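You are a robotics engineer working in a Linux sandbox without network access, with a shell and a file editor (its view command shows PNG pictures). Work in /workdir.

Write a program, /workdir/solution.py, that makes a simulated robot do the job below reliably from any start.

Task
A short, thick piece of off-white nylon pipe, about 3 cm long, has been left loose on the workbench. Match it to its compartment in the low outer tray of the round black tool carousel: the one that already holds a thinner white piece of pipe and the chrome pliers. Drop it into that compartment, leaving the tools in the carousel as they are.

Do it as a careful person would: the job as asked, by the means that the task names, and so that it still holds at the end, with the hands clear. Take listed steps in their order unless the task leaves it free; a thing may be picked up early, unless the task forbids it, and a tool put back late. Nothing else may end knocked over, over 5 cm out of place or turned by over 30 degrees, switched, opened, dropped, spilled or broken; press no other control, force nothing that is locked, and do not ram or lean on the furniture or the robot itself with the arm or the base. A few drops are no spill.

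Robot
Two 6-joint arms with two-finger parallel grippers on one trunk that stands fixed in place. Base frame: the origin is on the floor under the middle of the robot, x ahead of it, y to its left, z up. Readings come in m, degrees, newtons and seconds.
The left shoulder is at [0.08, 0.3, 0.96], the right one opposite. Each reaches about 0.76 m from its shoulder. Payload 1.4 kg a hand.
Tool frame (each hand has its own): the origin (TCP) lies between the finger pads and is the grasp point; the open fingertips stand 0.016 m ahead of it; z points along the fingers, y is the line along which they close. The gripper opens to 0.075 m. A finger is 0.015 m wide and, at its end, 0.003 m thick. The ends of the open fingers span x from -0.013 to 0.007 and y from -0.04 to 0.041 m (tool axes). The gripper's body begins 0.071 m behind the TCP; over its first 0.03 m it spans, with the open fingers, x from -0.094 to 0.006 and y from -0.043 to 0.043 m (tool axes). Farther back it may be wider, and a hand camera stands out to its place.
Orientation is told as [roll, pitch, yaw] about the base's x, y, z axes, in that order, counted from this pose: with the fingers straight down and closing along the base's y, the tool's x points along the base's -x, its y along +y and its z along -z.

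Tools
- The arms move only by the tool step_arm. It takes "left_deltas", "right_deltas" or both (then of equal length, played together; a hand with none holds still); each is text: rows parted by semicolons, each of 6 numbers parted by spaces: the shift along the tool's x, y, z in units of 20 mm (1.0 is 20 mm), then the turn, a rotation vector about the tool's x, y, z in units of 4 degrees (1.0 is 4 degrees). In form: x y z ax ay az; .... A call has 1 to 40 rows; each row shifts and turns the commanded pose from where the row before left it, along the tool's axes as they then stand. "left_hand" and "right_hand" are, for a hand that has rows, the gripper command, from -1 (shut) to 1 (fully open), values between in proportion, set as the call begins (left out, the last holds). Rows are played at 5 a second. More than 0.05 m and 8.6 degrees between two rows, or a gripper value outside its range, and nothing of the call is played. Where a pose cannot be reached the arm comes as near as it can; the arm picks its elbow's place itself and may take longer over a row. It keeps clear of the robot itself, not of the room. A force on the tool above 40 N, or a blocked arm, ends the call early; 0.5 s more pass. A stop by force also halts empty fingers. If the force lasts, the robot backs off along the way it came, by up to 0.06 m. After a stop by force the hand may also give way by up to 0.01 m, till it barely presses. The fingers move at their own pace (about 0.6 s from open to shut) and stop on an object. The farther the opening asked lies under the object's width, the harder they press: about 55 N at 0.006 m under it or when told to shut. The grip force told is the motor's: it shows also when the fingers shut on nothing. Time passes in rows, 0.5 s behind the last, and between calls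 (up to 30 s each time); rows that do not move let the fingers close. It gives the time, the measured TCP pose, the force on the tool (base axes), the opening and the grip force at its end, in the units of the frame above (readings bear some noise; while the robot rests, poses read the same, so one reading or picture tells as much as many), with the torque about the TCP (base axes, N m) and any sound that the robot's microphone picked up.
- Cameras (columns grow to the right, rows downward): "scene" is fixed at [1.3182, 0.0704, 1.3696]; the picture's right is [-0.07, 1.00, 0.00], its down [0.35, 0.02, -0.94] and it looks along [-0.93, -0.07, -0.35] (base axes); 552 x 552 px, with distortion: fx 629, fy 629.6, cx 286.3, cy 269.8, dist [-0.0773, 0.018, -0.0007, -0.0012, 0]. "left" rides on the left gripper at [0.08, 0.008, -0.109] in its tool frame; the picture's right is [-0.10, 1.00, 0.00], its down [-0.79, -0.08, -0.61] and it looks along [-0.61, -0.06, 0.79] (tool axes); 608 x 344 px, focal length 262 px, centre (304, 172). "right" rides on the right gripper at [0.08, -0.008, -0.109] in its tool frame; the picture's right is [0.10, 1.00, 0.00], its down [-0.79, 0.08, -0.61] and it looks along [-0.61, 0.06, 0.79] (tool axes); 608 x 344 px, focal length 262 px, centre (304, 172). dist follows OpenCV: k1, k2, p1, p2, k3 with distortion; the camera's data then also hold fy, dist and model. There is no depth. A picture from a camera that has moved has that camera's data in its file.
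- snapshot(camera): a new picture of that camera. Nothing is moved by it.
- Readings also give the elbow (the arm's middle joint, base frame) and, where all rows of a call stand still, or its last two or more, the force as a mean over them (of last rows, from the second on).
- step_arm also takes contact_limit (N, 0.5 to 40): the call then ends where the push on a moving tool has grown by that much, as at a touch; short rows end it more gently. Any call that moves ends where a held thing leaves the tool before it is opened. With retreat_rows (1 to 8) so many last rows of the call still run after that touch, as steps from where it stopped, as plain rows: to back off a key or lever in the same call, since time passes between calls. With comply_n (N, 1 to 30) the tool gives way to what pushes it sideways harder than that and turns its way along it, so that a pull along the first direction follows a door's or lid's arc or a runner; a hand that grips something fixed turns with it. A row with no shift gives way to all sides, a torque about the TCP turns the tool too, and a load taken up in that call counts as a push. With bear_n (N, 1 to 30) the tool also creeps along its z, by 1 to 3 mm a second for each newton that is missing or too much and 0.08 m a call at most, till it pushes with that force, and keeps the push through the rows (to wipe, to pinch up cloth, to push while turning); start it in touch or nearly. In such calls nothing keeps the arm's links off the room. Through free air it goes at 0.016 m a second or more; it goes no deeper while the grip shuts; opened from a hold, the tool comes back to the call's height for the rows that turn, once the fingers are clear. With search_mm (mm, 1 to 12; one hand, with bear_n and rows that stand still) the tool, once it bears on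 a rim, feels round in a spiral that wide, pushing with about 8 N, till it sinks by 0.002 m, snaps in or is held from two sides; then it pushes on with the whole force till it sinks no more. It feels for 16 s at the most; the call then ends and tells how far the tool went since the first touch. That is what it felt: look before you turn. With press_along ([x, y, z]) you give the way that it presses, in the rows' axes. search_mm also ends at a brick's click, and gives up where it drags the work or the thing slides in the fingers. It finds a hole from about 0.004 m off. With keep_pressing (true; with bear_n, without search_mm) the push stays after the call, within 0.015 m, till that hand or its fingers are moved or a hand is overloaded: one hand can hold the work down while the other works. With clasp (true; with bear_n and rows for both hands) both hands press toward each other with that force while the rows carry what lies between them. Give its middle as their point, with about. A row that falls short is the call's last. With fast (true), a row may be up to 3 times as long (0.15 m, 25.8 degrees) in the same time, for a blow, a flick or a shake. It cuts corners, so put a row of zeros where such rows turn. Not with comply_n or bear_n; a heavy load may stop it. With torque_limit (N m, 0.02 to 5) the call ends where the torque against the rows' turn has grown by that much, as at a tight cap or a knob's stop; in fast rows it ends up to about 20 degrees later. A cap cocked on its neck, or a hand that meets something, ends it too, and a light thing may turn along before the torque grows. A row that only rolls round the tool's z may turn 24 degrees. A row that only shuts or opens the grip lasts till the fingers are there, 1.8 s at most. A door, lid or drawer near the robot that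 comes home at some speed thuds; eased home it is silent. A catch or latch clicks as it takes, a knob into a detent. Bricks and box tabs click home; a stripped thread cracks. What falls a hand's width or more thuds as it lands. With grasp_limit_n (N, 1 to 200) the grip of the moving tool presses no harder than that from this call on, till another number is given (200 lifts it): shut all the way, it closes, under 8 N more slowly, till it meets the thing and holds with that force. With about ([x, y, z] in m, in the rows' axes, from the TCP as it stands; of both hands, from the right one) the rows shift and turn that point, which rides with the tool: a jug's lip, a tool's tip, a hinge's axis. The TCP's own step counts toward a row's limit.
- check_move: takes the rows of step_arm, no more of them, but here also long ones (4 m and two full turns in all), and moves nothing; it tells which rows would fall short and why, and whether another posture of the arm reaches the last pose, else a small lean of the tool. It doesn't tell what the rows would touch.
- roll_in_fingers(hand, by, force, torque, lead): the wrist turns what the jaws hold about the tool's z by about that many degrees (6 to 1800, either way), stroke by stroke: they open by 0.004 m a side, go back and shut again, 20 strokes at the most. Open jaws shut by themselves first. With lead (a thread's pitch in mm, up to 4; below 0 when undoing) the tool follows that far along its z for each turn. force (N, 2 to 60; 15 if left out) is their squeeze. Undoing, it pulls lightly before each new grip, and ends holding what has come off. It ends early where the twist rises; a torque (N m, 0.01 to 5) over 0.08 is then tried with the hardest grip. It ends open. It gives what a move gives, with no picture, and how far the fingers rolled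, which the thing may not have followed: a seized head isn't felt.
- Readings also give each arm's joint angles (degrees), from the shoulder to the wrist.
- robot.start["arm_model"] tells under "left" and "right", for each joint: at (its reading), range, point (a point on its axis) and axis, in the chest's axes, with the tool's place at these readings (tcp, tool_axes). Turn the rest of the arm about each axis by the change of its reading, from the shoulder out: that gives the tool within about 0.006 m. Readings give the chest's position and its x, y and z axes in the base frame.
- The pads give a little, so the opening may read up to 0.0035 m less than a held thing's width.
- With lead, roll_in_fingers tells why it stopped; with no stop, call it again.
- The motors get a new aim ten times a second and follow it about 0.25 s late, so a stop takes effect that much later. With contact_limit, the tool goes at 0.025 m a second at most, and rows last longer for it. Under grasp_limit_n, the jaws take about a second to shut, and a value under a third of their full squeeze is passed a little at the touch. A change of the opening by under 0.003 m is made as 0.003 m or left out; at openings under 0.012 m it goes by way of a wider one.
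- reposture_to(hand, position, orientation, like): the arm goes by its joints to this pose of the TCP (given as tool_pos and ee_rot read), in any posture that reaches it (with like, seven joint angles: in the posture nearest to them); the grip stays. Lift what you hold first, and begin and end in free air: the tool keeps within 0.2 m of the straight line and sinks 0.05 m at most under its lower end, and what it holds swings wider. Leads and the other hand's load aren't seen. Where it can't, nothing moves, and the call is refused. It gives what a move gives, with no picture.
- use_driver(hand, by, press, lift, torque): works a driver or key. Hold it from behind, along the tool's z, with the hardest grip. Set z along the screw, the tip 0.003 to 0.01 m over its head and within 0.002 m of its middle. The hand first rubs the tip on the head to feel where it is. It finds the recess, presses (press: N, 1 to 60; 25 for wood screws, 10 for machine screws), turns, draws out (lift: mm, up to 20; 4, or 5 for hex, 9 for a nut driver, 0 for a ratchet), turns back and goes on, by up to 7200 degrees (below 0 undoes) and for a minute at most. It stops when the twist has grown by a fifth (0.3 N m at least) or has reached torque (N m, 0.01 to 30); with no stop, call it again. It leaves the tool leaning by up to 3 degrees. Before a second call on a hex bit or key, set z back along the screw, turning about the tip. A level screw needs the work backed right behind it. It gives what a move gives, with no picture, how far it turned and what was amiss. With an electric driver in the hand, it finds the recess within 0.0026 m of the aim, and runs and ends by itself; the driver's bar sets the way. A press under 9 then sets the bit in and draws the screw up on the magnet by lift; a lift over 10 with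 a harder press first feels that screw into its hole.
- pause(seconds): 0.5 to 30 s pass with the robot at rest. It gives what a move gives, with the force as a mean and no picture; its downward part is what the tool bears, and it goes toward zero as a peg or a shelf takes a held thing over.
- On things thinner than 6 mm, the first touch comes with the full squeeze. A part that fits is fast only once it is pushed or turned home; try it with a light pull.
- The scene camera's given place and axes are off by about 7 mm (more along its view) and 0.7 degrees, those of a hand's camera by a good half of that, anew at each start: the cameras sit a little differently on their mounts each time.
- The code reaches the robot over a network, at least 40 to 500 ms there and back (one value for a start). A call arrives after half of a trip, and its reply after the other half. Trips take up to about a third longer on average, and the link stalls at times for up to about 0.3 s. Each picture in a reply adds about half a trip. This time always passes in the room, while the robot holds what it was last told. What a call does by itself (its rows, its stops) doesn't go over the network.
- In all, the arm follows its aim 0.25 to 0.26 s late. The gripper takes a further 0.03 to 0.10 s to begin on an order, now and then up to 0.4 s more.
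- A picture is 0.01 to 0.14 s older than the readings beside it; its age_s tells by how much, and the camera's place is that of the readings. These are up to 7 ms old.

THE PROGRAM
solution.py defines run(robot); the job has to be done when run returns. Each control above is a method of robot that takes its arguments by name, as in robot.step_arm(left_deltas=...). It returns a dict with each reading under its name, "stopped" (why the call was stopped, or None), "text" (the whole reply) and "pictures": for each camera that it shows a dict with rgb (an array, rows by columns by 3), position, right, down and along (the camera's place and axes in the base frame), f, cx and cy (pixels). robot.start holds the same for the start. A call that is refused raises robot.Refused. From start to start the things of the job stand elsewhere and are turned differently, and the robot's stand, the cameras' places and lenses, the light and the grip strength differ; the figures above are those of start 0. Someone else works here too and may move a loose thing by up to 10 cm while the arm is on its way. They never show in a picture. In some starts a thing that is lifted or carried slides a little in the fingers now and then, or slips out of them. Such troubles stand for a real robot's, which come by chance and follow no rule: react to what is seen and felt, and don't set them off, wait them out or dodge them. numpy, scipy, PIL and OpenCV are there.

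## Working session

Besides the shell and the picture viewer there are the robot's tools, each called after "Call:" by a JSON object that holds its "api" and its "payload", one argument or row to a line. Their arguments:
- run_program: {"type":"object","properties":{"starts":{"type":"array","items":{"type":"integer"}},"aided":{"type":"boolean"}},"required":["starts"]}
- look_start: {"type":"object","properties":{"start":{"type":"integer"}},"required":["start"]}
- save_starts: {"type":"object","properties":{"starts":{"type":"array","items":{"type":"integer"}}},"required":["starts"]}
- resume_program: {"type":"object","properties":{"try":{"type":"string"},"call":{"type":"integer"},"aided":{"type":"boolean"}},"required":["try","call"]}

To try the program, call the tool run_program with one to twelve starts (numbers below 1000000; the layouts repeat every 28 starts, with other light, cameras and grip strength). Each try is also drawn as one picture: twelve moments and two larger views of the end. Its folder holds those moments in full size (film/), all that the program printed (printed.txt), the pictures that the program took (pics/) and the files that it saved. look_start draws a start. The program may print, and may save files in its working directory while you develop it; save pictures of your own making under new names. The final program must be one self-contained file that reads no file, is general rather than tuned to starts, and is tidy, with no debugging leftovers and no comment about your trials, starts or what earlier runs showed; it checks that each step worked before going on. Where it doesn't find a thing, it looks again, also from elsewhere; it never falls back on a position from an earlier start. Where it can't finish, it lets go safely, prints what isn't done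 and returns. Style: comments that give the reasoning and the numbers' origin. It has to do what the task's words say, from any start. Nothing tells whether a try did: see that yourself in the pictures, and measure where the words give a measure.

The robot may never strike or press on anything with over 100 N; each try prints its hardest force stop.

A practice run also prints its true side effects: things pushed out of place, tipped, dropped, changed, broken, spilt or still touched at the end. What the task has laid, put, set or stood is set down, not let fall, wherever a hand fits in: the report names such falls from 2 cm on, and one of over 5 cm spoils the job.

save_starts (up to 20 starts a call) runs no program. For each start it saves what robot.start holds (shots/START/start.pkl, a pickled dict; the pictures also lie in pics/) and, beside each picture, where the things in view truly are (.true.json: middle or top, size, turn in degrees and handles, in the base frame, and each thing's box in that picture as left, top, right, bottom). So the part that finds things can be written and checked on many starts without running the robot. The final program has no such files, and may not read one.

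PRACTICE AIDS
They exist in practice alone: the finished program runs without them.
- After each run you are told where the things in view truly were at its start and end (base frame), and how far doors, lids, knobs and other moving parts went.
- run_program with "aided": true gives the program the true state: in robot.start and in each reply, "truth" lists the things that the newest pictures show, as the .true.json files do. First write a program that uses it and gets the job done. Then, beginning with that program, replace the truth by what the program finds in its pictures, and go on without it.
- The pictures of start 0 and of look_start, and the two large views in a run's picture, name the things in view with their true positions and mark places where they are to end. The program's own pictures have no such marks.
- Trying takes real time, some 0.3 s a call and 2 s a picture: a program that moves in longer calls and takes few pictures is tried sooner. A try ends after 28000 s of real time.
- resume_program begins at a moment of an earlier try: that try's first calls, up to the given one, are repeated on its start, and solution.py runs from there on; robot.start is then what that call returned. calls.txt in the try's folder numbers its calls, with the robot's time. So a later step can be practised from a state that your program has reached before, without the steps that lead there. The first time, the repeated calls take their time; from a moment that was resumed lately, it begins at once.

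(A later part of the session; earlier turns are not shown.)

View /workdir/runs/015_start208/film.png

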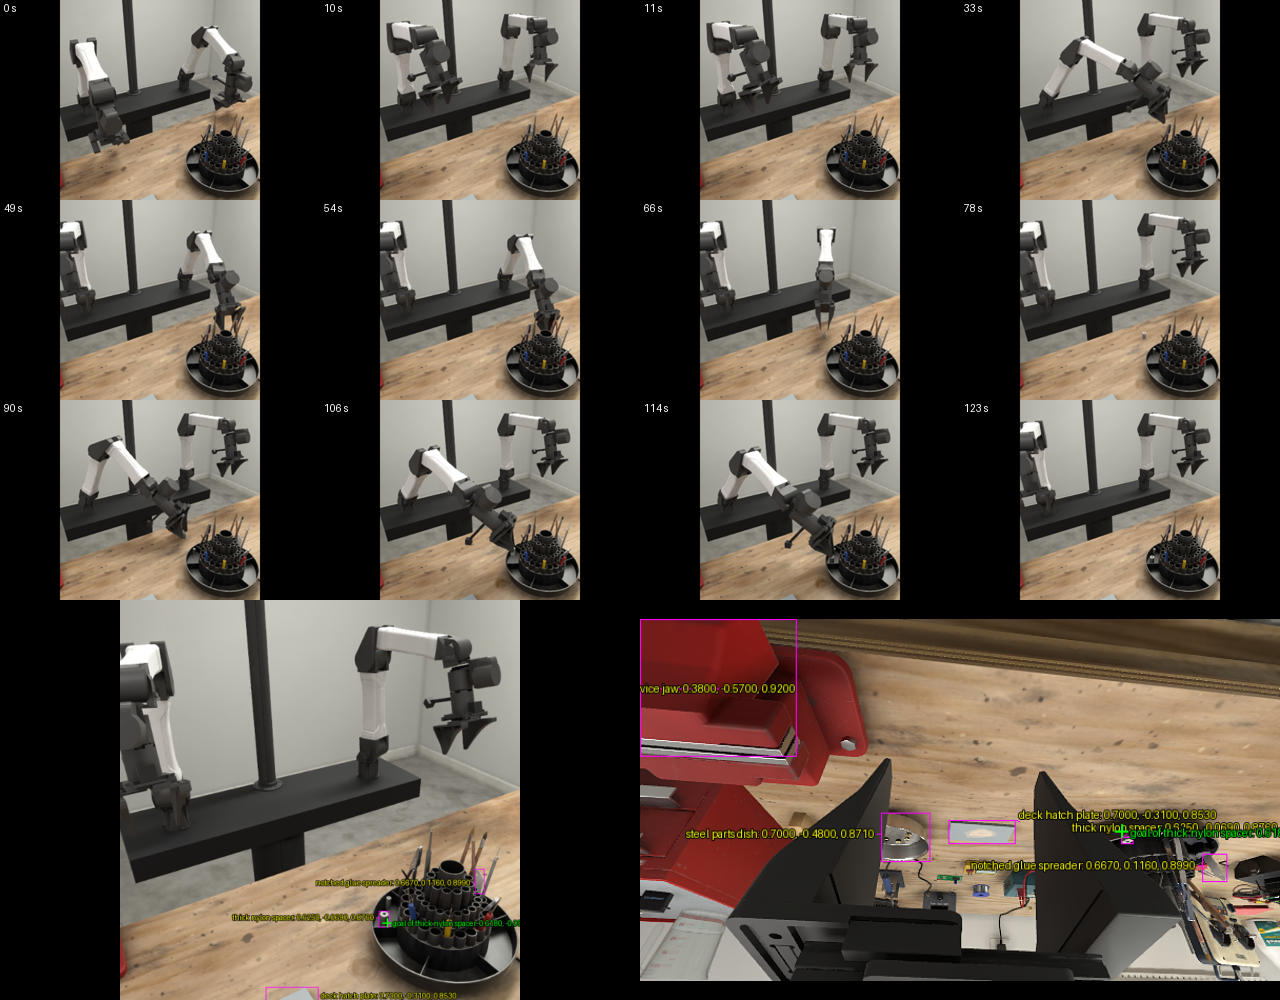

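View /workdir/runs/015_start207/film.png

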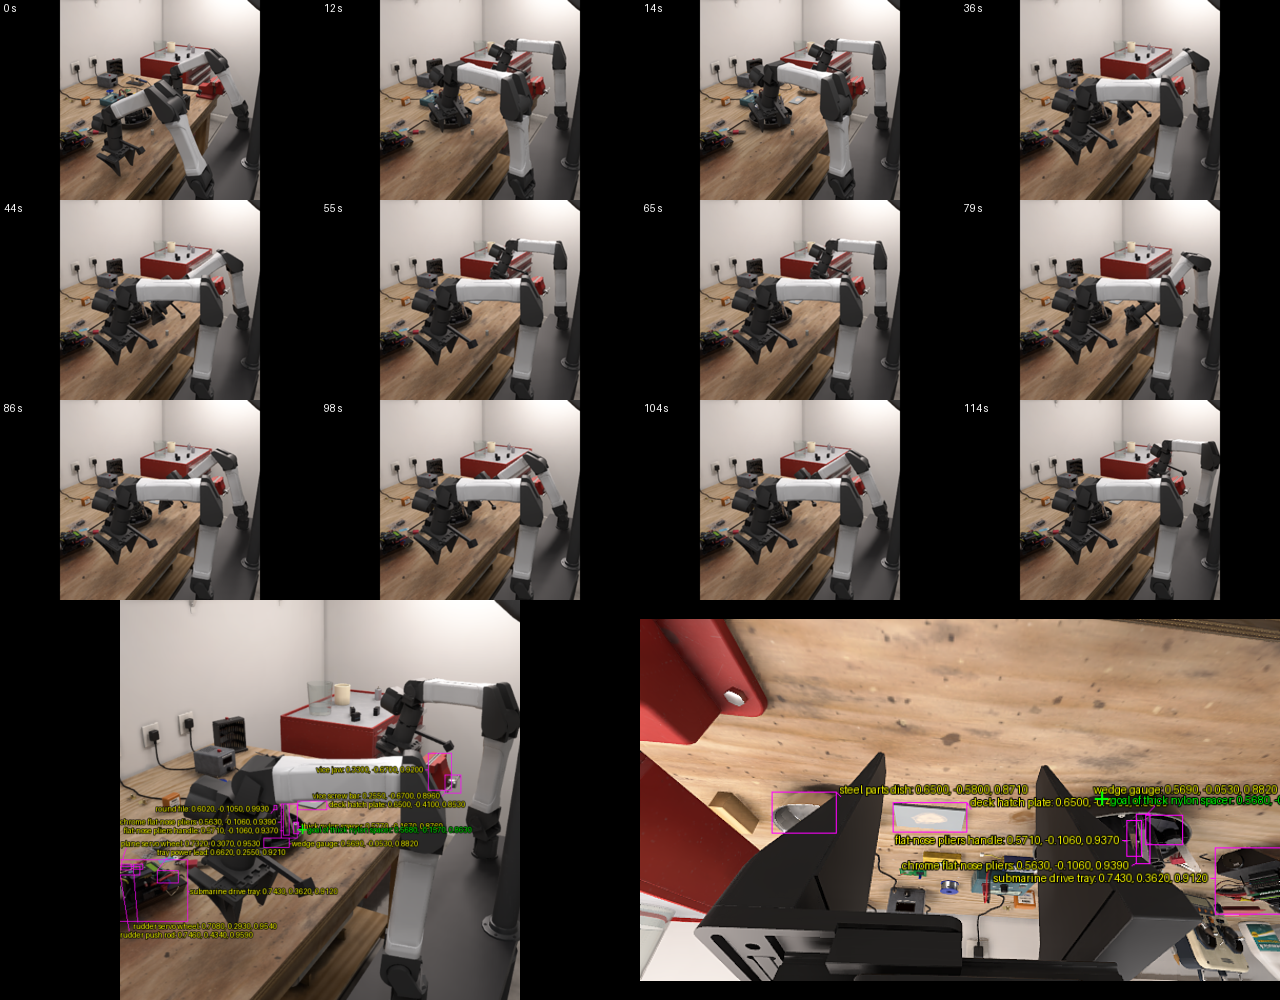

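Call:
{"api": "run_program", "payload": {
  "starts": [210,211,212,213,214,215,216,217,218]
}}

```text
start 210: the program ran to its end; ended at 111 s after 49 calls; force stops 0; side effects: none; picture: runs/016_start210/film.png
truly, at the start (base frame, m): thick nylon spacer middle [0.609, 0.18, 0.863], turned -52.0 degrees; carousel front pocket top [0.668, -0.107, 0.863], turned -145.0 degrees; deck hatch plate middle [0.75, -0.36, 0.853], turned -90.0 degrees; chrome flat-nose pliers middle [0.663, -0.056, 0.939], turned -87.0 degrees; steel probe middle [0.685, -0.074, 0.947], turned 117.0 degrees; flat-nose pliers handle middle [0.671, -0.056, 0.937], turned to -0.0 degrees (shut 0.0, open 28.0); notched glue spreader middle [0.717, 0.066, 0.899], turned -163.0 degrees; flat precision screwdriver middle [0.747, -0.126, 0.96], turned 115.0 degrees; round file middle [0.702, -0.055, 0.993], turned 115.0 degrees; steel parts dish middle [0.75, -0.53, 0.871], turned -90.0 degrees; mini tube cutter middle [0.742, 0.042, 0.875], turned -65.0 degrees; flux brush middle [0.728, 0.034, 0.969], turned 115.0 degrees; tool carousel middle [0.75, -0.05, 0.894], turned to 0.0 degrees (shut 0.0, open 360.0); thin hex key middle [0.822, 0.223, 0.851], turned -90.0 degrees; wooden dowel middle [0.735, 0.025, 0.962], turned 114.0 degrees; small steel hex key middle [0.809, 0.167, 0.866], turned -54.0 degrees
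truly, at the end (base frame, m): thick nylon spacer middle [0.675, -0.116, 0.876], turned -62.0 degrees; carousel front pocket top [0.666, -0.105, 0.863], turned -147.0 degrees; vice screw bar middle [0.355, -0.62, 0.896], turned to 0.0 degrees (shut 0.0, open 200.0); vice jaw middle [0.43, -0.62, 0.92], slid to 0.0 (shut 0.0, open 0.08); tray power lead middle [0.762, 0.305, 0.921], turned to 0.0 degrees (shut 0.0, open -25.0)
truly, parts that move: flat-nose pliers handle turns from 0 (shut) to 28 (open) degrees: -0 at the start, -0 to -0 on the way, -0 at the end; tool carousel turns from 0 (shut) to 360 (open) degrees: 0 at the start, -1.9 to 0 on the way, -1.9 at the end; tray power lead turns from 0 (shut) to -25 (open) degrees: 0 at the start, 0 to 0 on the way, 0 at the end; vice jaw slides from 0 (shut) to 80 (open) mm: 0 at the start, 0 to 0 on the way, 0 at the end; vice screw bar turns from 0 (shut) to 200 (open) degrees: 0 at the start, 0 to 0 on the way, 0 at the end
Done: the thick pipe is in the compartment with the thin pipe and the pliers.

start 211: the program ran to its end; ended at 64 s after 32 calls; force stops 0; side effects: none; picture: runs/016_start211/film.png
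truly, at the start (base frame, m): thick nylon spacer middle [0.57, -0.046, 0.863], turned 116.0 degrees; carousel front pocket top [0.668, -0.157, 0.863], turned -145.0 degrees; thin nylon spacer middle [0.643, -0.134, 0.875], turned -90.0 degrees; chrome flat-nose pliers middle [0.663, -0.106, 0.939], turned -87.0 degrees; flat-nose pliers handle middle [0.671, -0.106, 0.937], turned to -0.0 degrees (shut 0.0, open 28.0); steel probe middle [0.685, -0.124, 0.947], turned 117.0 degrees; tray power lead middle [0.762, 0.255, 0.921], turned to 0.0 degrees (shut 0.0, open -25.0); wedge gauge middle [0.669, -0.053, 0.882], turned -65.0 degrees; round file middle [0.702, -0.105, 0.993], turned 115.0 degrees; flat precision screwdriver middle [0.747, -0.176, 0.96], turned 115.0 degrees; tool carousel middle [0.75, -0.1, 0.894], turned to 0.0 degrees (shut 0.0, open 360.0); rudder servo wheel middle [0.808, 0.293, 0.954], turned to 0.0 degrees (shut 0.0, open 45.0); hull end cap middle [0.735, 0.55, 0.858], turned -90.0 degrees; notched glue spreader middle [0.717, 0.016, 0.899], turned -163.0 degrees; detail brush middle [0.732, -0.054, 0.997], turned 115.0 degrees; cross precision screwdriver middle [0.805, -0.153, 0.96], turned 116.0 degrees
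truly, at the end (base frame, m): thick nylon spacer middle [0.676, -0.168, 0.876], turned 130.0 degrees; carousel front pocket top [0.668, -0.157, 0.863], turned -145.0 degrees; vice screw bar middle [0.355, -0.67, 0.896], turned to 0.0 degrees (shut 0.0, open 200.0); vice jaw middle [0.43, -0.67, 0.92], slid to 0.0 (shut 0.0, open 0.08); thin nylon spacer middle [0.643, -0.134, 0.875], turned -90.0 degrees; chrome flat-nose pliers middle [0.663, -0.106, 0.939], turned -87.0 degrees; steel probe middle [0.686, -0.124, 0.947], turned 117.0 degrees; flat-nose pliers handle middle [0.671, -0.106, 0.937], turned to -0.0 degrees (shut 0.0, open 28.0)
truly, parts that move: flat-nose pliers handle turns from 0 (shut) to 28 (open) degrees: -0 at the start, -0 to -0 on the way, -0 at the end; tray power lead turns from 0 (shut) to -25 (open) degrees: 0 at the start, 0 to 0 on the way, 0 at the end; tool carousel turns from 0 (shut) to 360 (open) degrees: 0 at the start, 0 to 0 on the way, 0 at the end; rudder servo wheel turns from 0 (shut) to 45 (open) degrees: 0 at the start, 0 to 0 on the way, 0 at the end; plane servo wheel turns from 0 (shut) to 45 (open) degrees: -0 at the start, -0 to -0 on the way, -0 at the end; vice screw bar turns from 0 (shut) to 200 (open) degrees: 0 at the start, 0 to 0 on the way, 0 at the end; vice jaw slides from 0 (shut) to 80 (open) mm: 0 at the start, 0 to 0 on the way, 0 at the end
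Done: the thick pipe is in the compartment with the thin pipe and the pliers.

start 212: the program ran to its end; ended at 72 s after 32 calls; force stops 0; side effects: none; picture: runs/016_start212/film.png
truly, at the start (base frame, m): thick nylon spacer middle [0.378, 0.162, 0.863], turned 108.0 degrees; carousel front pocket top [0.568, -0.057, 0.863], turned -145.0 degrees; deck hatch plate middle [0.65, -0.31, 0.853], turned -90.0 degrees; vice jaw middle [0.33, -0.57, 0.92], slid to 0.0 (shut 0.0, open 0.08); wedge gauge middle [0.569, 0.047, 0.882], turned -65.0 degrees; vice screw bar middle [0.255, -0.57, 0.896], turned to 0.0 degrees (shut 0.0, open 200.0); steel parts dish middle [0.65, -0.48, 0.871], turned -90.0 degrees; mini tube cutter middle [0.642, 0.092, 0.875], turned -65.0 degrees; flux brush middle [0.628, 0.084, 0.969], turned 115.0 degrees; thin hex key middle [0.722, 0.273, 0.851], turned -90.0 degrees; small steel hex key middle [0.709, 0.217, 0.866], turned -54.0 degrees; wooden dowel middle [0.635, 0.075, 0.962], turned 114.0 degrees; medium steel hex key middle [0.713, 0.216, 0.867], turned -54.0 degrees; steel probe middle [0.585, -0.024, 0.947], turned 117.0 degrees; chrome flat-nose pliers middle [0.563, -0.006, 0.939], turned -87.0 degrees; hex key holder middle [0.728, 0.211, 0.857], turned -54.0 degrees
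truly, at the end (base frame, m): thick nylon spacer middle [0.577, -0.065, 0.876], turned 93.0 degrees; carousel front pocket top [0.568, -0.057, 0.863], turned -145.0 degrees; vice jaw middle [0.33, -0.57, 0.92], slid to 0.0 (shut 0.0, open 0.08); tray power lead middle [0.662, 0.355, 0.921], turned to 0.0 degrees (shut 0.0, open -25.0); deck hatch plate middle [0.65, -0.31, 0.853], turned -90.0 degrees; steel parts dish middle [0.65, -0.48, 0.871], turned -90.0 degrees; rudder servo wheel middle [0.708, 0.393, 0.954], turned to 0.0 degrees (shut 0.0, open 45.0); plane servo wheel middle [0.732, 0.407, 0.953], turned to -0.0 degrees (shut 0.0, open 45.0); notched glue spreader middle [0.617, 0.116, 0.899], turned -163.0 degrees; flux brush middle [0.628, 0.084, 0.969], turned 115.0 degrees; thin nylon spacer middle [0.543, -0.034, 0.875], turned -90.0 degrees; wedge gauge middle [0.569, 0.047, 0.882], turned -65.0 degrees; wooden dowel middle [0.635, 0.075, 0.962], turned 114.0 degrees; submarine drive tray middle [0.743, 0.462, 0.912], turned -90.0 degrees; steel probe middle [0.585, -0.024, 0.947], turned 117.0 degrees; thin hex key middle [0.722, 0.273, 0.851], turned -90.0 degrees
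truly, parts that move: vice jaw slides from 0 (shut) to 80 (open) mm: 0 at the start, 0 to 0 on the way, 0 at the end; vice screw bar turns from 0 (shut) to 200 (open) degrees: 0 at the start, 0 to 0 on the way, 0 at the end; flat-nose pliers handle turns from 0 (shut) to 28 (open) degrees: -0 at the start, -0 to -0 on the way, -0 at the end; tray power lead turns from 0 (shut) to -25 (open) degrees: 0 at the start, 0 to 0 on the way, 0 at the end; tool carousel turns from 0 (shut) to 360 (open) degrees: 0 at the start, 0 to 0 on the way, 0 at the end; rudder servo wheel turns from 0 (shut) to 45 (open) degrees: 0 at the start, 0 to 0 on the way, 0 at the end; plane servo wheel turns from 0 (shut) to 45 (open) degrees: -0 at the start, -0 to -0 on the way, -0 at the end
Done: the thick pipe is in the compartment with the thin pipe and the pliers.

start 213: the program ran to its end; ended at 72 s after 32 calls; force stops 0; side effects: none; picture: runs/016_start213/film.png
truly, at the start (base frame, m): thick nylon spacer middle [0.361, 0.083, 0.863], turned 122.0 degrees; carousel front pocket top [0.568, -0.157, 0.863], turned -145.0 degrees; thin nylon spacer middle [0.543, -0.134, 0.875], turned -90.0 degrees; chrome flat-nose pliers middle [0.563, -0.106, 0.939], turned -87.0 degrees; steel probe middle [0.585, -0.124, 0.947], turned 117.0 degrees; flat-nose pliers handle middle [0.571, -0.106, 0.937], turned to -0.0 degrees (shut 0.0, open 28.0); tray power lead middle [0.662, 0.255, 0.921], turned to 0.0 degrees (shut 0.0, open -25.0); deck hatch plate middle [0.65, -0.41, 0.853], turned -90.0 degrees; flat precision screwdriver middle [0.647, -0.176, 0.96], turned 115.0 degrees; round file middle [0.602, -0.105, 0.993], turned 115.0 degrees; wedge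 gauge middle [0.569, -0.053, 0.882], turned -65.0 degrees; rudder servo wheel middle [0.708, 0.293, 0.954], turned to 0.0 degrees (shut 0.0, open 45.0); tool carousel middle [0.65, -0.1, 0.894], turned to 0.0 degrees (shut 0.0, open 360.0); plane servo wheel middle [0.732, 0.307, 0.953], turned to -0.0 degrees (shut 0.0, open 45.0); cross precision screwdriver middle [0.705, -0.153, 0.96], turned 116.0 degrees; hull end cap middle [0.635, 0.55, 0.858], turned -90.0 degrees
truly, at the end (base frame, m): thick nylon spacer middle [0.577, -0.167, 0.876], turned 113.0 degrees; carousel front pocket top [0.568, -0.157, 0.863], turned -145.0 degrees; thin nylon spacer middle [0.543, -0.134, 0.875], turned -90.0 degrees; steel probe middle [0.585, -0.124, 0.947], turned 117.0 degrees; deck hatch plate middle [0.65, -0.41, 0.853], turned -90.0 degrees; chrome flat-nose pliers middle [0.563, -0.106, 0.939], turned -87.0 degrees; tray power lead middle [0.662, 0.255, 0.921], turned to 0.0 degrees (shut 0.0, open -25.0); flat-nose pliers handle middle [0.571, -0.106, 0.937], turned to -0.0 degrees (shut 0.0, open 28.0); round file middle [0.602, -0.105, 0.993], turned 115.0 degrees; flat precision screwdriver middle [0.647, -0.176, 0.96], turned 115.0 degrees; hull end cap middle [0.635, 0.55, 0.858], turned -90.0 degrees; rudder servo wheel middle [0.708, 0.293, 0.954], turned to 0.0 degrees (shut 0.0, open 45.0); steel parts dish middle [0.65, -0.58, 0.871], turned -90.0 degrees; plane servo wheel middle [0.732, 0.307, 0.953], turned to -0.0 degrees (shut 0.0, open 45.0); rudder push rod middle [0.746, 0.434, 0.959], slid to -0.0 (shut 0.0, open 0.007); submarine drive tray middle [0.743, 0.362, 0.912], turned -90.0 degrees
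truly, parts that move: flat-nose pliers handle turns from 0 (shut) to 28 (open) degrees: -0 at the start, -0 to -0 on the way, -0 at the end; tray power lead turns from 0 (shut) to -25 (open) degrees: 0 at the start, 0 to 0 on the way, 0 at the end; rudder servo wheel turns from 0 (shut) to 45 (open) degrees: 0 at the start, 0 to 0 on the way, 0 at the end; tool carousel turns from 0 (shut) to 360 (open) degrees: 0 at the start, 0 to 0 on the way, 0 at the end; plane servo wheel turns from 0 (shut) to 45 (open) degrees: -0 at the start, -0 to -0 on the way, -0 at the end; rudder push rod slides from 0 (shut) to 7 (open) mm: -0 at the start, -0 to -0 on the way, -0 at the end
Done: the thick pipe is in the compartment with the thin pipe and the pliers.

start 214: the program ran to its end; ended at 69 s after 33 calls; force stops 0; side effects: none; picture: runs/016_start214/film.png
truly, at the start (base frame, m): thick nylon spacer middle [0.449, 0.098, 0.863], turned 95.0 degrees; carousel front pocket top [0.618, -0.107, 0.863], turned -145.0 degrees; thin nylon spacer middle [0.593, -0.084, 0.875], turned -90.0 degrees; deck hatch plate middle [0.7, -0.36, 0.853], turned -90.0 degrees; tray power lead middle [0.712, 0.305, 0.921], turned to 0.0 degrees (shut 0.0, open -25.0); chrome flat-nose pliers middle [0.613, -0.056, 0.939], turned -87.0 degrees; steel probe middle [0.635, -0.074, 0.947], turned 117.0 degrees; flat-nose pliers handle middle [0.621, -0.056, 0.937], turned to -0.0 degrees (shut 0.0, open 28.0); flat precision screwdriver middle [0.697, -0.126, 0.96], turned 115.0 degrees; round file middle [0.652, -0.055, 0.993], turned 115.0 degrees; rudder servo wheel middle [0.758, 0.343, 0.954], turned to 0.0 degrees (shut 0.0, open 45.0); wedge gauge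 middle [0.619, -0.003, 0.882], turned -65.0 degrees; steel parts dish middle [0.7, -0.53, 0.871], turned -90.0 degrees; thin hex key middle [0.772, 0.223, 0.851], turned -90.0 degrees; tool carousel middle [0.7, -0.05, 0.894], turned to 0.0 degrees (shut 0.0, open 360.0); small steel hex key middle [0.759, 0.167, 0.866], turned -54.0 degrees
truly, at the end (base frame, m): thick nylon spacer middle [0.628, -0.117, 0.876], turned 92.0 degrees; carousel front pocket top [0.618, -0.107, 0.863], turned -145.0 degrees; vice jaw middle [0.38, -0.62, 0.92], slid to 0.0 (shut 0.0, open 0.08); tray power lead middle [0.712, 0.305, 0.921], turned to 0.0 degrees (shut 0.0, open -25.0); deck hatch plate middle [0.7, -0.36, 0.853], turned -90.0 degrees; thin nylon spacer middle [0.593, -0.084, 0.875], turned -90.0 degrees; steel parts dish middle [0.7, -0.53, 0.871], turned -90.0 degrees; steel probe middle [0.636, -0.074, 0.947], turned 117.0 degrees; chrome flat-nose pliers middle [0.613, -0.056, 0.939], turned -87.0 degrees; rudder servo wheel middle [0.758, 0.343, 0.954], turned to 0.0 degrees (shut 0.0, open 45.0); flat-nose pliers handle middle [0.621, -0.056, 0.937], turned to -0.0 degrees (shut 0.0, open 28.0)
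truly, parts that move: tray power lead turns from 0 (shut) to -25 (open) degrees: 0 at the start, 0 to 0 on the way, 0 at the end; flat-nose pliers handle turns from 0 (shut) to 28 (open) degrees: -0 at the start, -0 to -0 on the way, -0 at the end; rudder servo wheel turns from 0 (shut) to 45 (open) degrees: 0 at the start, 0 to 0 on the way, 0 at the end; tool carousel turns from 0 (shut) to 360 (open) degrees: 0 at the start, 0 to 0 on the way, -0 at the end; plane servo wheel turns from 0 (shut) to 45 (open) degrees: -0 at the start, -0 to -0 on the way, -0 at the end; vice jaw slides from 0 (shut) to 80 (open) mm: 0 at the start, 0 to 0 on the way, 0 at the end
Done: the thick pipe is in the compartment with the thin pipe and the pliers.

start 215: the program ran to its end; ended at 108 s after 49 calls; force stops 0; side effects: none; picture: runs/016_start215/film.png
truly, at the start (base frame, m): thick nylon spacer middle [0.554, 0.182, 0.863], turned 14.0 degrees; carousel front pocket top [0.568, -0.107, 0.863], turned -145.0 degrees; deck hatch plate middle [0.65, -0.36, 0.853], turned -90.0 degrees; thin nylon spacer middle [0.543, -0.084, 0.875], turned -90.0 degrees; tray power lead middle [0.662, 0.305, 0.921], turned to 0.0 degrees (shut 0.0, open -25.0); steel probe middle [0.585, -0.074, 0.947], turned 117.0 degrees; chrome flat-nose pliers middle [0.563, -0.056, 0.939], turned -87.0 degrees; flat-nose pliers handle middle [0.571, -0.056, 0.937], turned to -0.0 degrees (shut 0.0, open 28.0); flat precision screwdriver middle [0.647, -0.126, 0.96], turned 115.0 degrees; notched glue spreader middle [0.617, 0.066, 0.899], turned -163.0 degrees; round file middle [0.602, -0.055, 0.993], turned 115.0 degrees; thin hex key middle [0.722, 0.223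, 0.851], turned -90.0 degrees; steel parts dish middle [0.65, -0.53, 0.871], turned -90.0 degrees; wedge gauge middle [0.569, -0.003, 0.882], turned -65.0 degrees; small steel hex key middle [0.709, 0.167, 0.866], turned -54.0 degrees; medium steel hex key middle [0.713, 0.166, 0.867], turned -54.0 degrees
truly, at the end (base frame, m): thick nylon spacer middle [0.581, -0.116, 0.876], turned -8.0 degrees; carousel front pocket top [0.568, -0.107, 0.863], turned -145.0 degrees; vice jaw middle [0.33, -0.62, 0.92], slid to 0.0 (shut 0.0, open 0.08); vice screw bar middle [0.255, -0.62, 0.896], turned to 0.0 degrees (shut 0.0, open 200.0); tray power lead middle [0.662, 0.305, 0.921], turned to 0.0 degrees (shut 0.0, open -25.0); deck hatch plate middle [0.65, -0.36, 0.853], turned -90.0 degrees; steel parts dish middle [0.65, -0.53, 0.871], turned -90.0 degrees; thin nylon spacer middle [0.543, -0.084, 0.875], turned -90.0 degrees; steel probe middle [0.585, -0.074, 0.947], turned 117.0 degrees; chrome flat-nose pliers middle [0.563, -0.056, 0.939], turned -87.0 degrees; flat-nose pliers handle middle [0.571, -0.056, 0.937], turned to -0.0 degrees (shut 0.0, open 28.0); hull end cap middle [0.635, 0.6, 0.858], turned -90.0 degrees; flat precision screwdriver middle [0.647, -0.126, 0.96], turned 115.0 degrees; round file middle [0.602, -0.055, 0.993], turned 115.0 degrees; submarine drive tray middle [0.743, 0.412, 0.912], turned -90.0 degrees; notched glue spreader middle [0.617, 0.066, 0.899], turned -163.0 degrees
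truly, parts that move: tray power lead turns from 0 (shut) to -25 (open) degrees: 0 at the start, 0 to 0 on the way, 0 at the end; flat-nose pliers handle turns from 0 (shut) to 28 (open) degrees: -0 at the start, -0 to -0 on the way, -0 at the end; tool carousel turns from 0 (shut) to 360 (open) degrees: 0 at the start, 0 to 0 on the way, -0 at the end; rudder servo wheel turns from 0 (shut) to 45 (open) degrees: 0 at the start, 0 to 0 on the way, 0 at the end; plane servo wheel turns from 0 (shut) to 45 (open) degrees: -0 at the start, -0 to -0 on the way, -0 at the end; rudder push rod slides from 0 (shut) to 7 (open) mm: -0 at the start, -0 to -0 on the way, -0 at the end; vice jaw slides from 0 (shut) to 80 (open) mm: 0 at the start, 0 to 0 on the way, 0 at the end; vice screw bar turns from 0 (shut) to 200 (open) degrees: 0 at the start, 0 to 0 on the way, 0 at the end
Done: the thick pipe is in the compartment with the thin pipe and the pliers.

start 216: the program ran to its end; ended at 114 s after 49 calls; force stops 0; side effects: none; picture: runs/016_start216/film.png
truly, at the start (base frame, m): thick nylon spacer middle [0.604, 0.19, 0.863], turned -128.0 degrees; carousel front pocket top [0.618, -0.057, 0.863], turned -145.0 degrees; vice screw bar middle [0.305, -0.57, 0.896], turned to 0.0 degrees (shut 0.0, open 200.0); deck hatch plate middle [0.7, -0.31, 0.853], turned -90.0 degrees; tray power lead middle [0.712, 0.355, 0.921], turned to 0.0 degrees (shut 0.0, open -25.0); notched glue spreader middle [0.667, 0.116, 0.899], turned -163.0 degrees; wedge gauge middle [0.619, 0.047, 0.882], turned -65.0 degrees; steel parts dish middle [0.7, -0.48, 0.871], turned -90.0 degrees; mini tube cutter middle [0.692, 0.092, 0.875], turned -65.0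 degrees; flux brush middle [0.678, 0.084, 0.969], turned 115.0 degrees; steel probe middle [0.635, -0.024, 0.947], turned 117.0 degrees; chrome flat-nose pliers middle [0.613, -0.006, 0.939], turned -87.0 degrees; wooden dowel middle [0.685, 0.075, 0.962], turned 114.0 degrees; thin hex key middle [0.772, 0.273, 0.851], turned -90.0 degrees; flat precision screwdriver middle [0.697, -0.076, 0.96], turned 115.0 degrees; small steel hex key middle [0.759, 0.217, 0.866], turned -54.0 degrees
truly, at the end (base frame, m): thick nylon spacer middle [0.628, -0.065, 0.871], turned -91.0 degrees; carousel front pocket top [0.618, -0.057, 0.863], turned -145.0 degrees; vice jaw middle [0.38, -0.57, 0.92], slid to 0.0 (shut 0.0, open 0.08); vice screw bar middle [0.305, -0.57, 0.896], turned to 0.0 degrees (shut 0.0, open 200.0); tray power lead middle [0.712, 0.355, 0.921], turned to 0.0 degrees (shut 0.0, open -25.0); deck hatch plate middle [0.7, -0.31, 0.853], turned -90.0 degrees; steel parts dish middle [0.7, -0.48, 0.871], turned -90.0 degrees; notched glue spreader middle [0.667, 0.116, 0.899], turned -163.0 degrees
truly, parts that move: vice screw bar turns from 0 (shut) to 200 (open) degrees: 0 at the start, 0 to 0 on the way, 0 at the end; tray power lead turns from 0 (shut) to -25 (open) degrees: 0 at the start, 0 to 0 on the way, 0 at the end; flat-nose pliers handle turns from 0 (shut) to 28 (open) degrees: -0 at the start, -0 to -0 on the way, -0 at the end; tool carousel turns from 0 (shut) to 360 (open) degrees: 0 at the start, 0 to 0 on the way, -0 at the end; rudder servo wheel turns from 0 (shut) to 45 (open) degrees: 0 at the start, 0 to 0 on the way, 0 at the end; vice jaw slides from 0 (shut) to 80 (open) mm: 0 at the start, 0 to 0 on the way, 0 at the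 end
Done: the thick pipe is in the compartment with the thin pipe and the pliers.

start 217: the program ran to its end; ended at 118 s after 48 calls; force stops 0; side effects: none; picture: runs/016_start217/film.png
truly, at the start (base frame, m): thick nylon spacer middle [0.559, 0.145, 0.863], turned -141.0 degrees; carousel front pocket top [0.568, -0.057, 0.863], turned -145.0 degrees; deck hatch plate middle [0.65, -0.31, 0.853], turned -90.0 degrees; notched glue spreader middle [0.617, 0.116, 0.899], turned -163.0 degrees; wedge gauge middle [0.569, 0.047, 0.882], turned -65.0 degrees; vice screw bar middle [0.255, -0.57, 0.896], turned to 0.0 degrees (shut 0.0, open 200.0); thin nylon spacer middle [0.543, -0.034, 0.875], turned -90.0 degrees; steel parts dish middle [0.65, -0.48, 0.871], turned -90.0 degrees; mini tube cutter middle [0.642, 0.092, 0.875], turned -65.0 degrees; flux brush middle [0.628, 0.084, 0.969], turned 115.0 degrees; small steel hex key middle [0.709, 0.217, 0.866], turned -54.0 degrees; wooden dowel middle [0.635, 0.075, 0.962], turned 114.0 degrees; medium steel hex key middle [0.713, 0.216, 0.867], turned -54.0 degrees; steel probe middle [0.585, -0.024, 0.947], turned 117.0 degrees; hex key holder middle [0.728, 0.211, 0.857], turned -54.0 degrees; chrome flat-nose pliers middle [0.563, -0.006, 0.939], turned -87.0 degrees
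truly, at the end (base frame, m): thick nylon spacer middle [0.577, -0.068, 0.876], turned -154.0 degrees; carousel front pocket top [0.568, -0.057, 0.863], turned -145.0 degrees; vice jaw middle [0.33, -0.57, 0.92], slid to 0.0 (shut 0.0, open 0.08); vice screw bar middle [0.255, -0.57, 0.896], turned to 0.0 degrees (shut 0.0, open 200.0); deck hatch plate middle [0.65, -0.31, 0.853], turned -90.0 degrees; steel parts dish middle [0.65, -0.48, 0.871], turned -90.0 degrees; notched glue spreader middle [0.617, 0.116, 0.899], turned -163.0 degrees; flux brush middle [0.628, 0.084, 0.969], turned 115.0 degrees; thin nylon spacer middle [0.543, -0.034, 0.875], turned -90.0 degrees; wedge gauge middle [0.569, 0.047, 0.882], turned -65.0 degrees; wooden dowel middle [0.635, 0.075, 0.962], turned 114.0 degrees; steel probe middle [0.585, -0.024, 0.947], turned 117.0 degrees; submarine drive tray middle [0.743, 0.462, 0.912], turned -90.0 degrees; chrome flat-nose pliers middle [0.563, -0.006, 0.939], turned -87.0 degrees; mini tube cutter middle [0.642, 0.092, 0.875], turned -65.0 degrees; flat precision screwdriver middle [0.647, -0.076, 0.96], turned 115.0 degrees
truly, parts that move: vice screw bar turns from 0 (shut) to 200 (open) degrees: 0 at the start, 0 to 0 on the way, 0 at the end; tray power lead turns from 0 (shut) to -25 (open) degrees: 0 at the start, 0 to 0 on the way, 0 at the end; flat-nose pliers handle turns from 0 (shut) to 28 (open) degrees: -0 at the start, -0 to -0 on the way, -0 at the end; tool carousel turns from 0 (shut) to 360 (open) degrees: 0 at the start, 0 to 0 on the way, 0 at the end; rudder servo wheel turns from 0 (shut) to 45 (open) degrees: 0 at the start, 0 to 0 on the way, 0 at the end; plane servo wheel turns from 0 (shut) to 45 (open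) degrees: -0 at the start, -0 to -0 on the way, -0 at the end; vice jaw slides from 0 (shut) to 80 (open) mm: 0 at the start, 0 to 0 on the way, 0 at the end
Done: the thick pipe is in the compartment with the thin pipe and the pliers.

start 218: the program ran to its end; ended at 120 s after 48 calls; force stops 0; side effects: none; picture: runs/016_start218/film.png
truly, at the start (base frame, m): thick nylon spacer middle [0.536, 0.185, 0.863], turned 91.0 degrees; carousel front pocket top [0.568, -0.057, 0.863], turned -145.0 degrees; deck hatch plate middle [0.65, -0.31, 0.853], turned -90.0 degrees; tray power lead middle [0.662, 0.355, 0.921], turned to 0.0 degrees (shut 0.0, open -25.0); vice jaw middle [0.33, -0.57, 0.92], slid to 0.0 (shut 0.0, open 0.08); notched glue spreader middle [0.617, 0.116, 0.899], turned -163.0 degrees; wedge gauge middle [0.569, 0.047, 0.882], turned -65.0 degrees; thin nylon spacer middle [0.543, -0.034, 0.875], turned -90.0 degrees; steel parts dish middle [0.65, -0.48, 0.871], turned -90.0 degrees; flux brush middle [0.628, 0.084, 0.969], turned 115.0 degrees; rudder servo wheel middle [0.708, 0.393, 0.954], turned to 0.0 degrees (shut 0.0, open 45.0); small steel hex key middle [0.709, 0.217, 0.866], turned -54.0 degrees; wooden dowel middle [0.635, 0.075, 0.962], turned 114.0 degrees; medium steel hex key middle [0.713, 0.216, 0.867], turned -54.0 degrees; steel probe middle [0.585, -0.024, 0.947], turned 117.0 degrees; hex key holder middle [0.728, 0.211, 0.857], turned -54.0 degrees
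truly, at the end (base frame, m): thick nylon spacer middle [0.575, -0.069, 0.876], turned 67.0 degrees; carousel front pocket top [0.568, -0.057, 0.863], turned -145.0 degrees; vice jaw middle [0.33, -0.57, 0.92], slid to 0.0 (shut 0.0, open 0.08); tray power lead middle [0.662, 0.355, 0.921], turned to 0.0 degrees (shut 0.0, open -25.0); deck hatch plate middle [0.65, -0.31, 0.853], turned -90.0 degrees; steel parts dish middle [0.65, -0.48, 0.871], turned -90.0 degrees; rudder servo wheel middle [0.708, 0.393, 0.954], turned to 0.0 degrees (shut 0.0, open 45.0); plane servo wheel middle [0.732, 0.407, 0.953], turned to -0.0 degrees (shut 0.0, open 45.0); notched glue spreader middle [0.617, 0.116, 0.899], turned -163.0 degrees; flux brush middle [0.628, 0.084, 0.969], turned 115.0 degrees; thin nylon spacer middle [0.543, -0.034, 0.875], turned -90.0 degrees; wedge gauge middle [0.569, 0.047, 0.882], turned -65.0 degrees; wooden dowel middle [0.636, 0.075, 0.962], turned 113.0 degrees; steel probe middle [0.585, -0.024, 0.947], turned 117.0 degrees; hull end cap middle [0.635, 0.65, 0.858], turned -90.0 degrees; submarine drive tray middle [0.743, 0.462, 0.912], turned -90.0 degrees
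truly, parts that move: tray power lead turns from 0 (shut) to -25 (open) degrees: 0 at the start, 0 to 0 on the way, 0 at the end; vice jaw slides from 0 (shut) to 80 (open) mm: 0 at the start, 0 to 0 on the way, 0 at the end; rudder servo wheel turns from 0 (shut) to 45 (open) degrees: 0 at the start, 0 to 0 on the way, 0 at the end; flat-nose pliers handle turns from 0 (shut) to 28 (open) degrees: -0 at the start, -0 to -0 on the way, -0 at the end; tool carousel turns from 0 (shut) to 360 (open) degrees: 0 at the start, -0.2 to 0 on the way, -0.2 at the end; plane servo wheel turns from 0 (shut) to 45 (open) degrees: -0 at the start, -0 to -0 on the way, -0 at the end
Done: the thick pipe is in the compartment with the thin pipe and the pliers.
```

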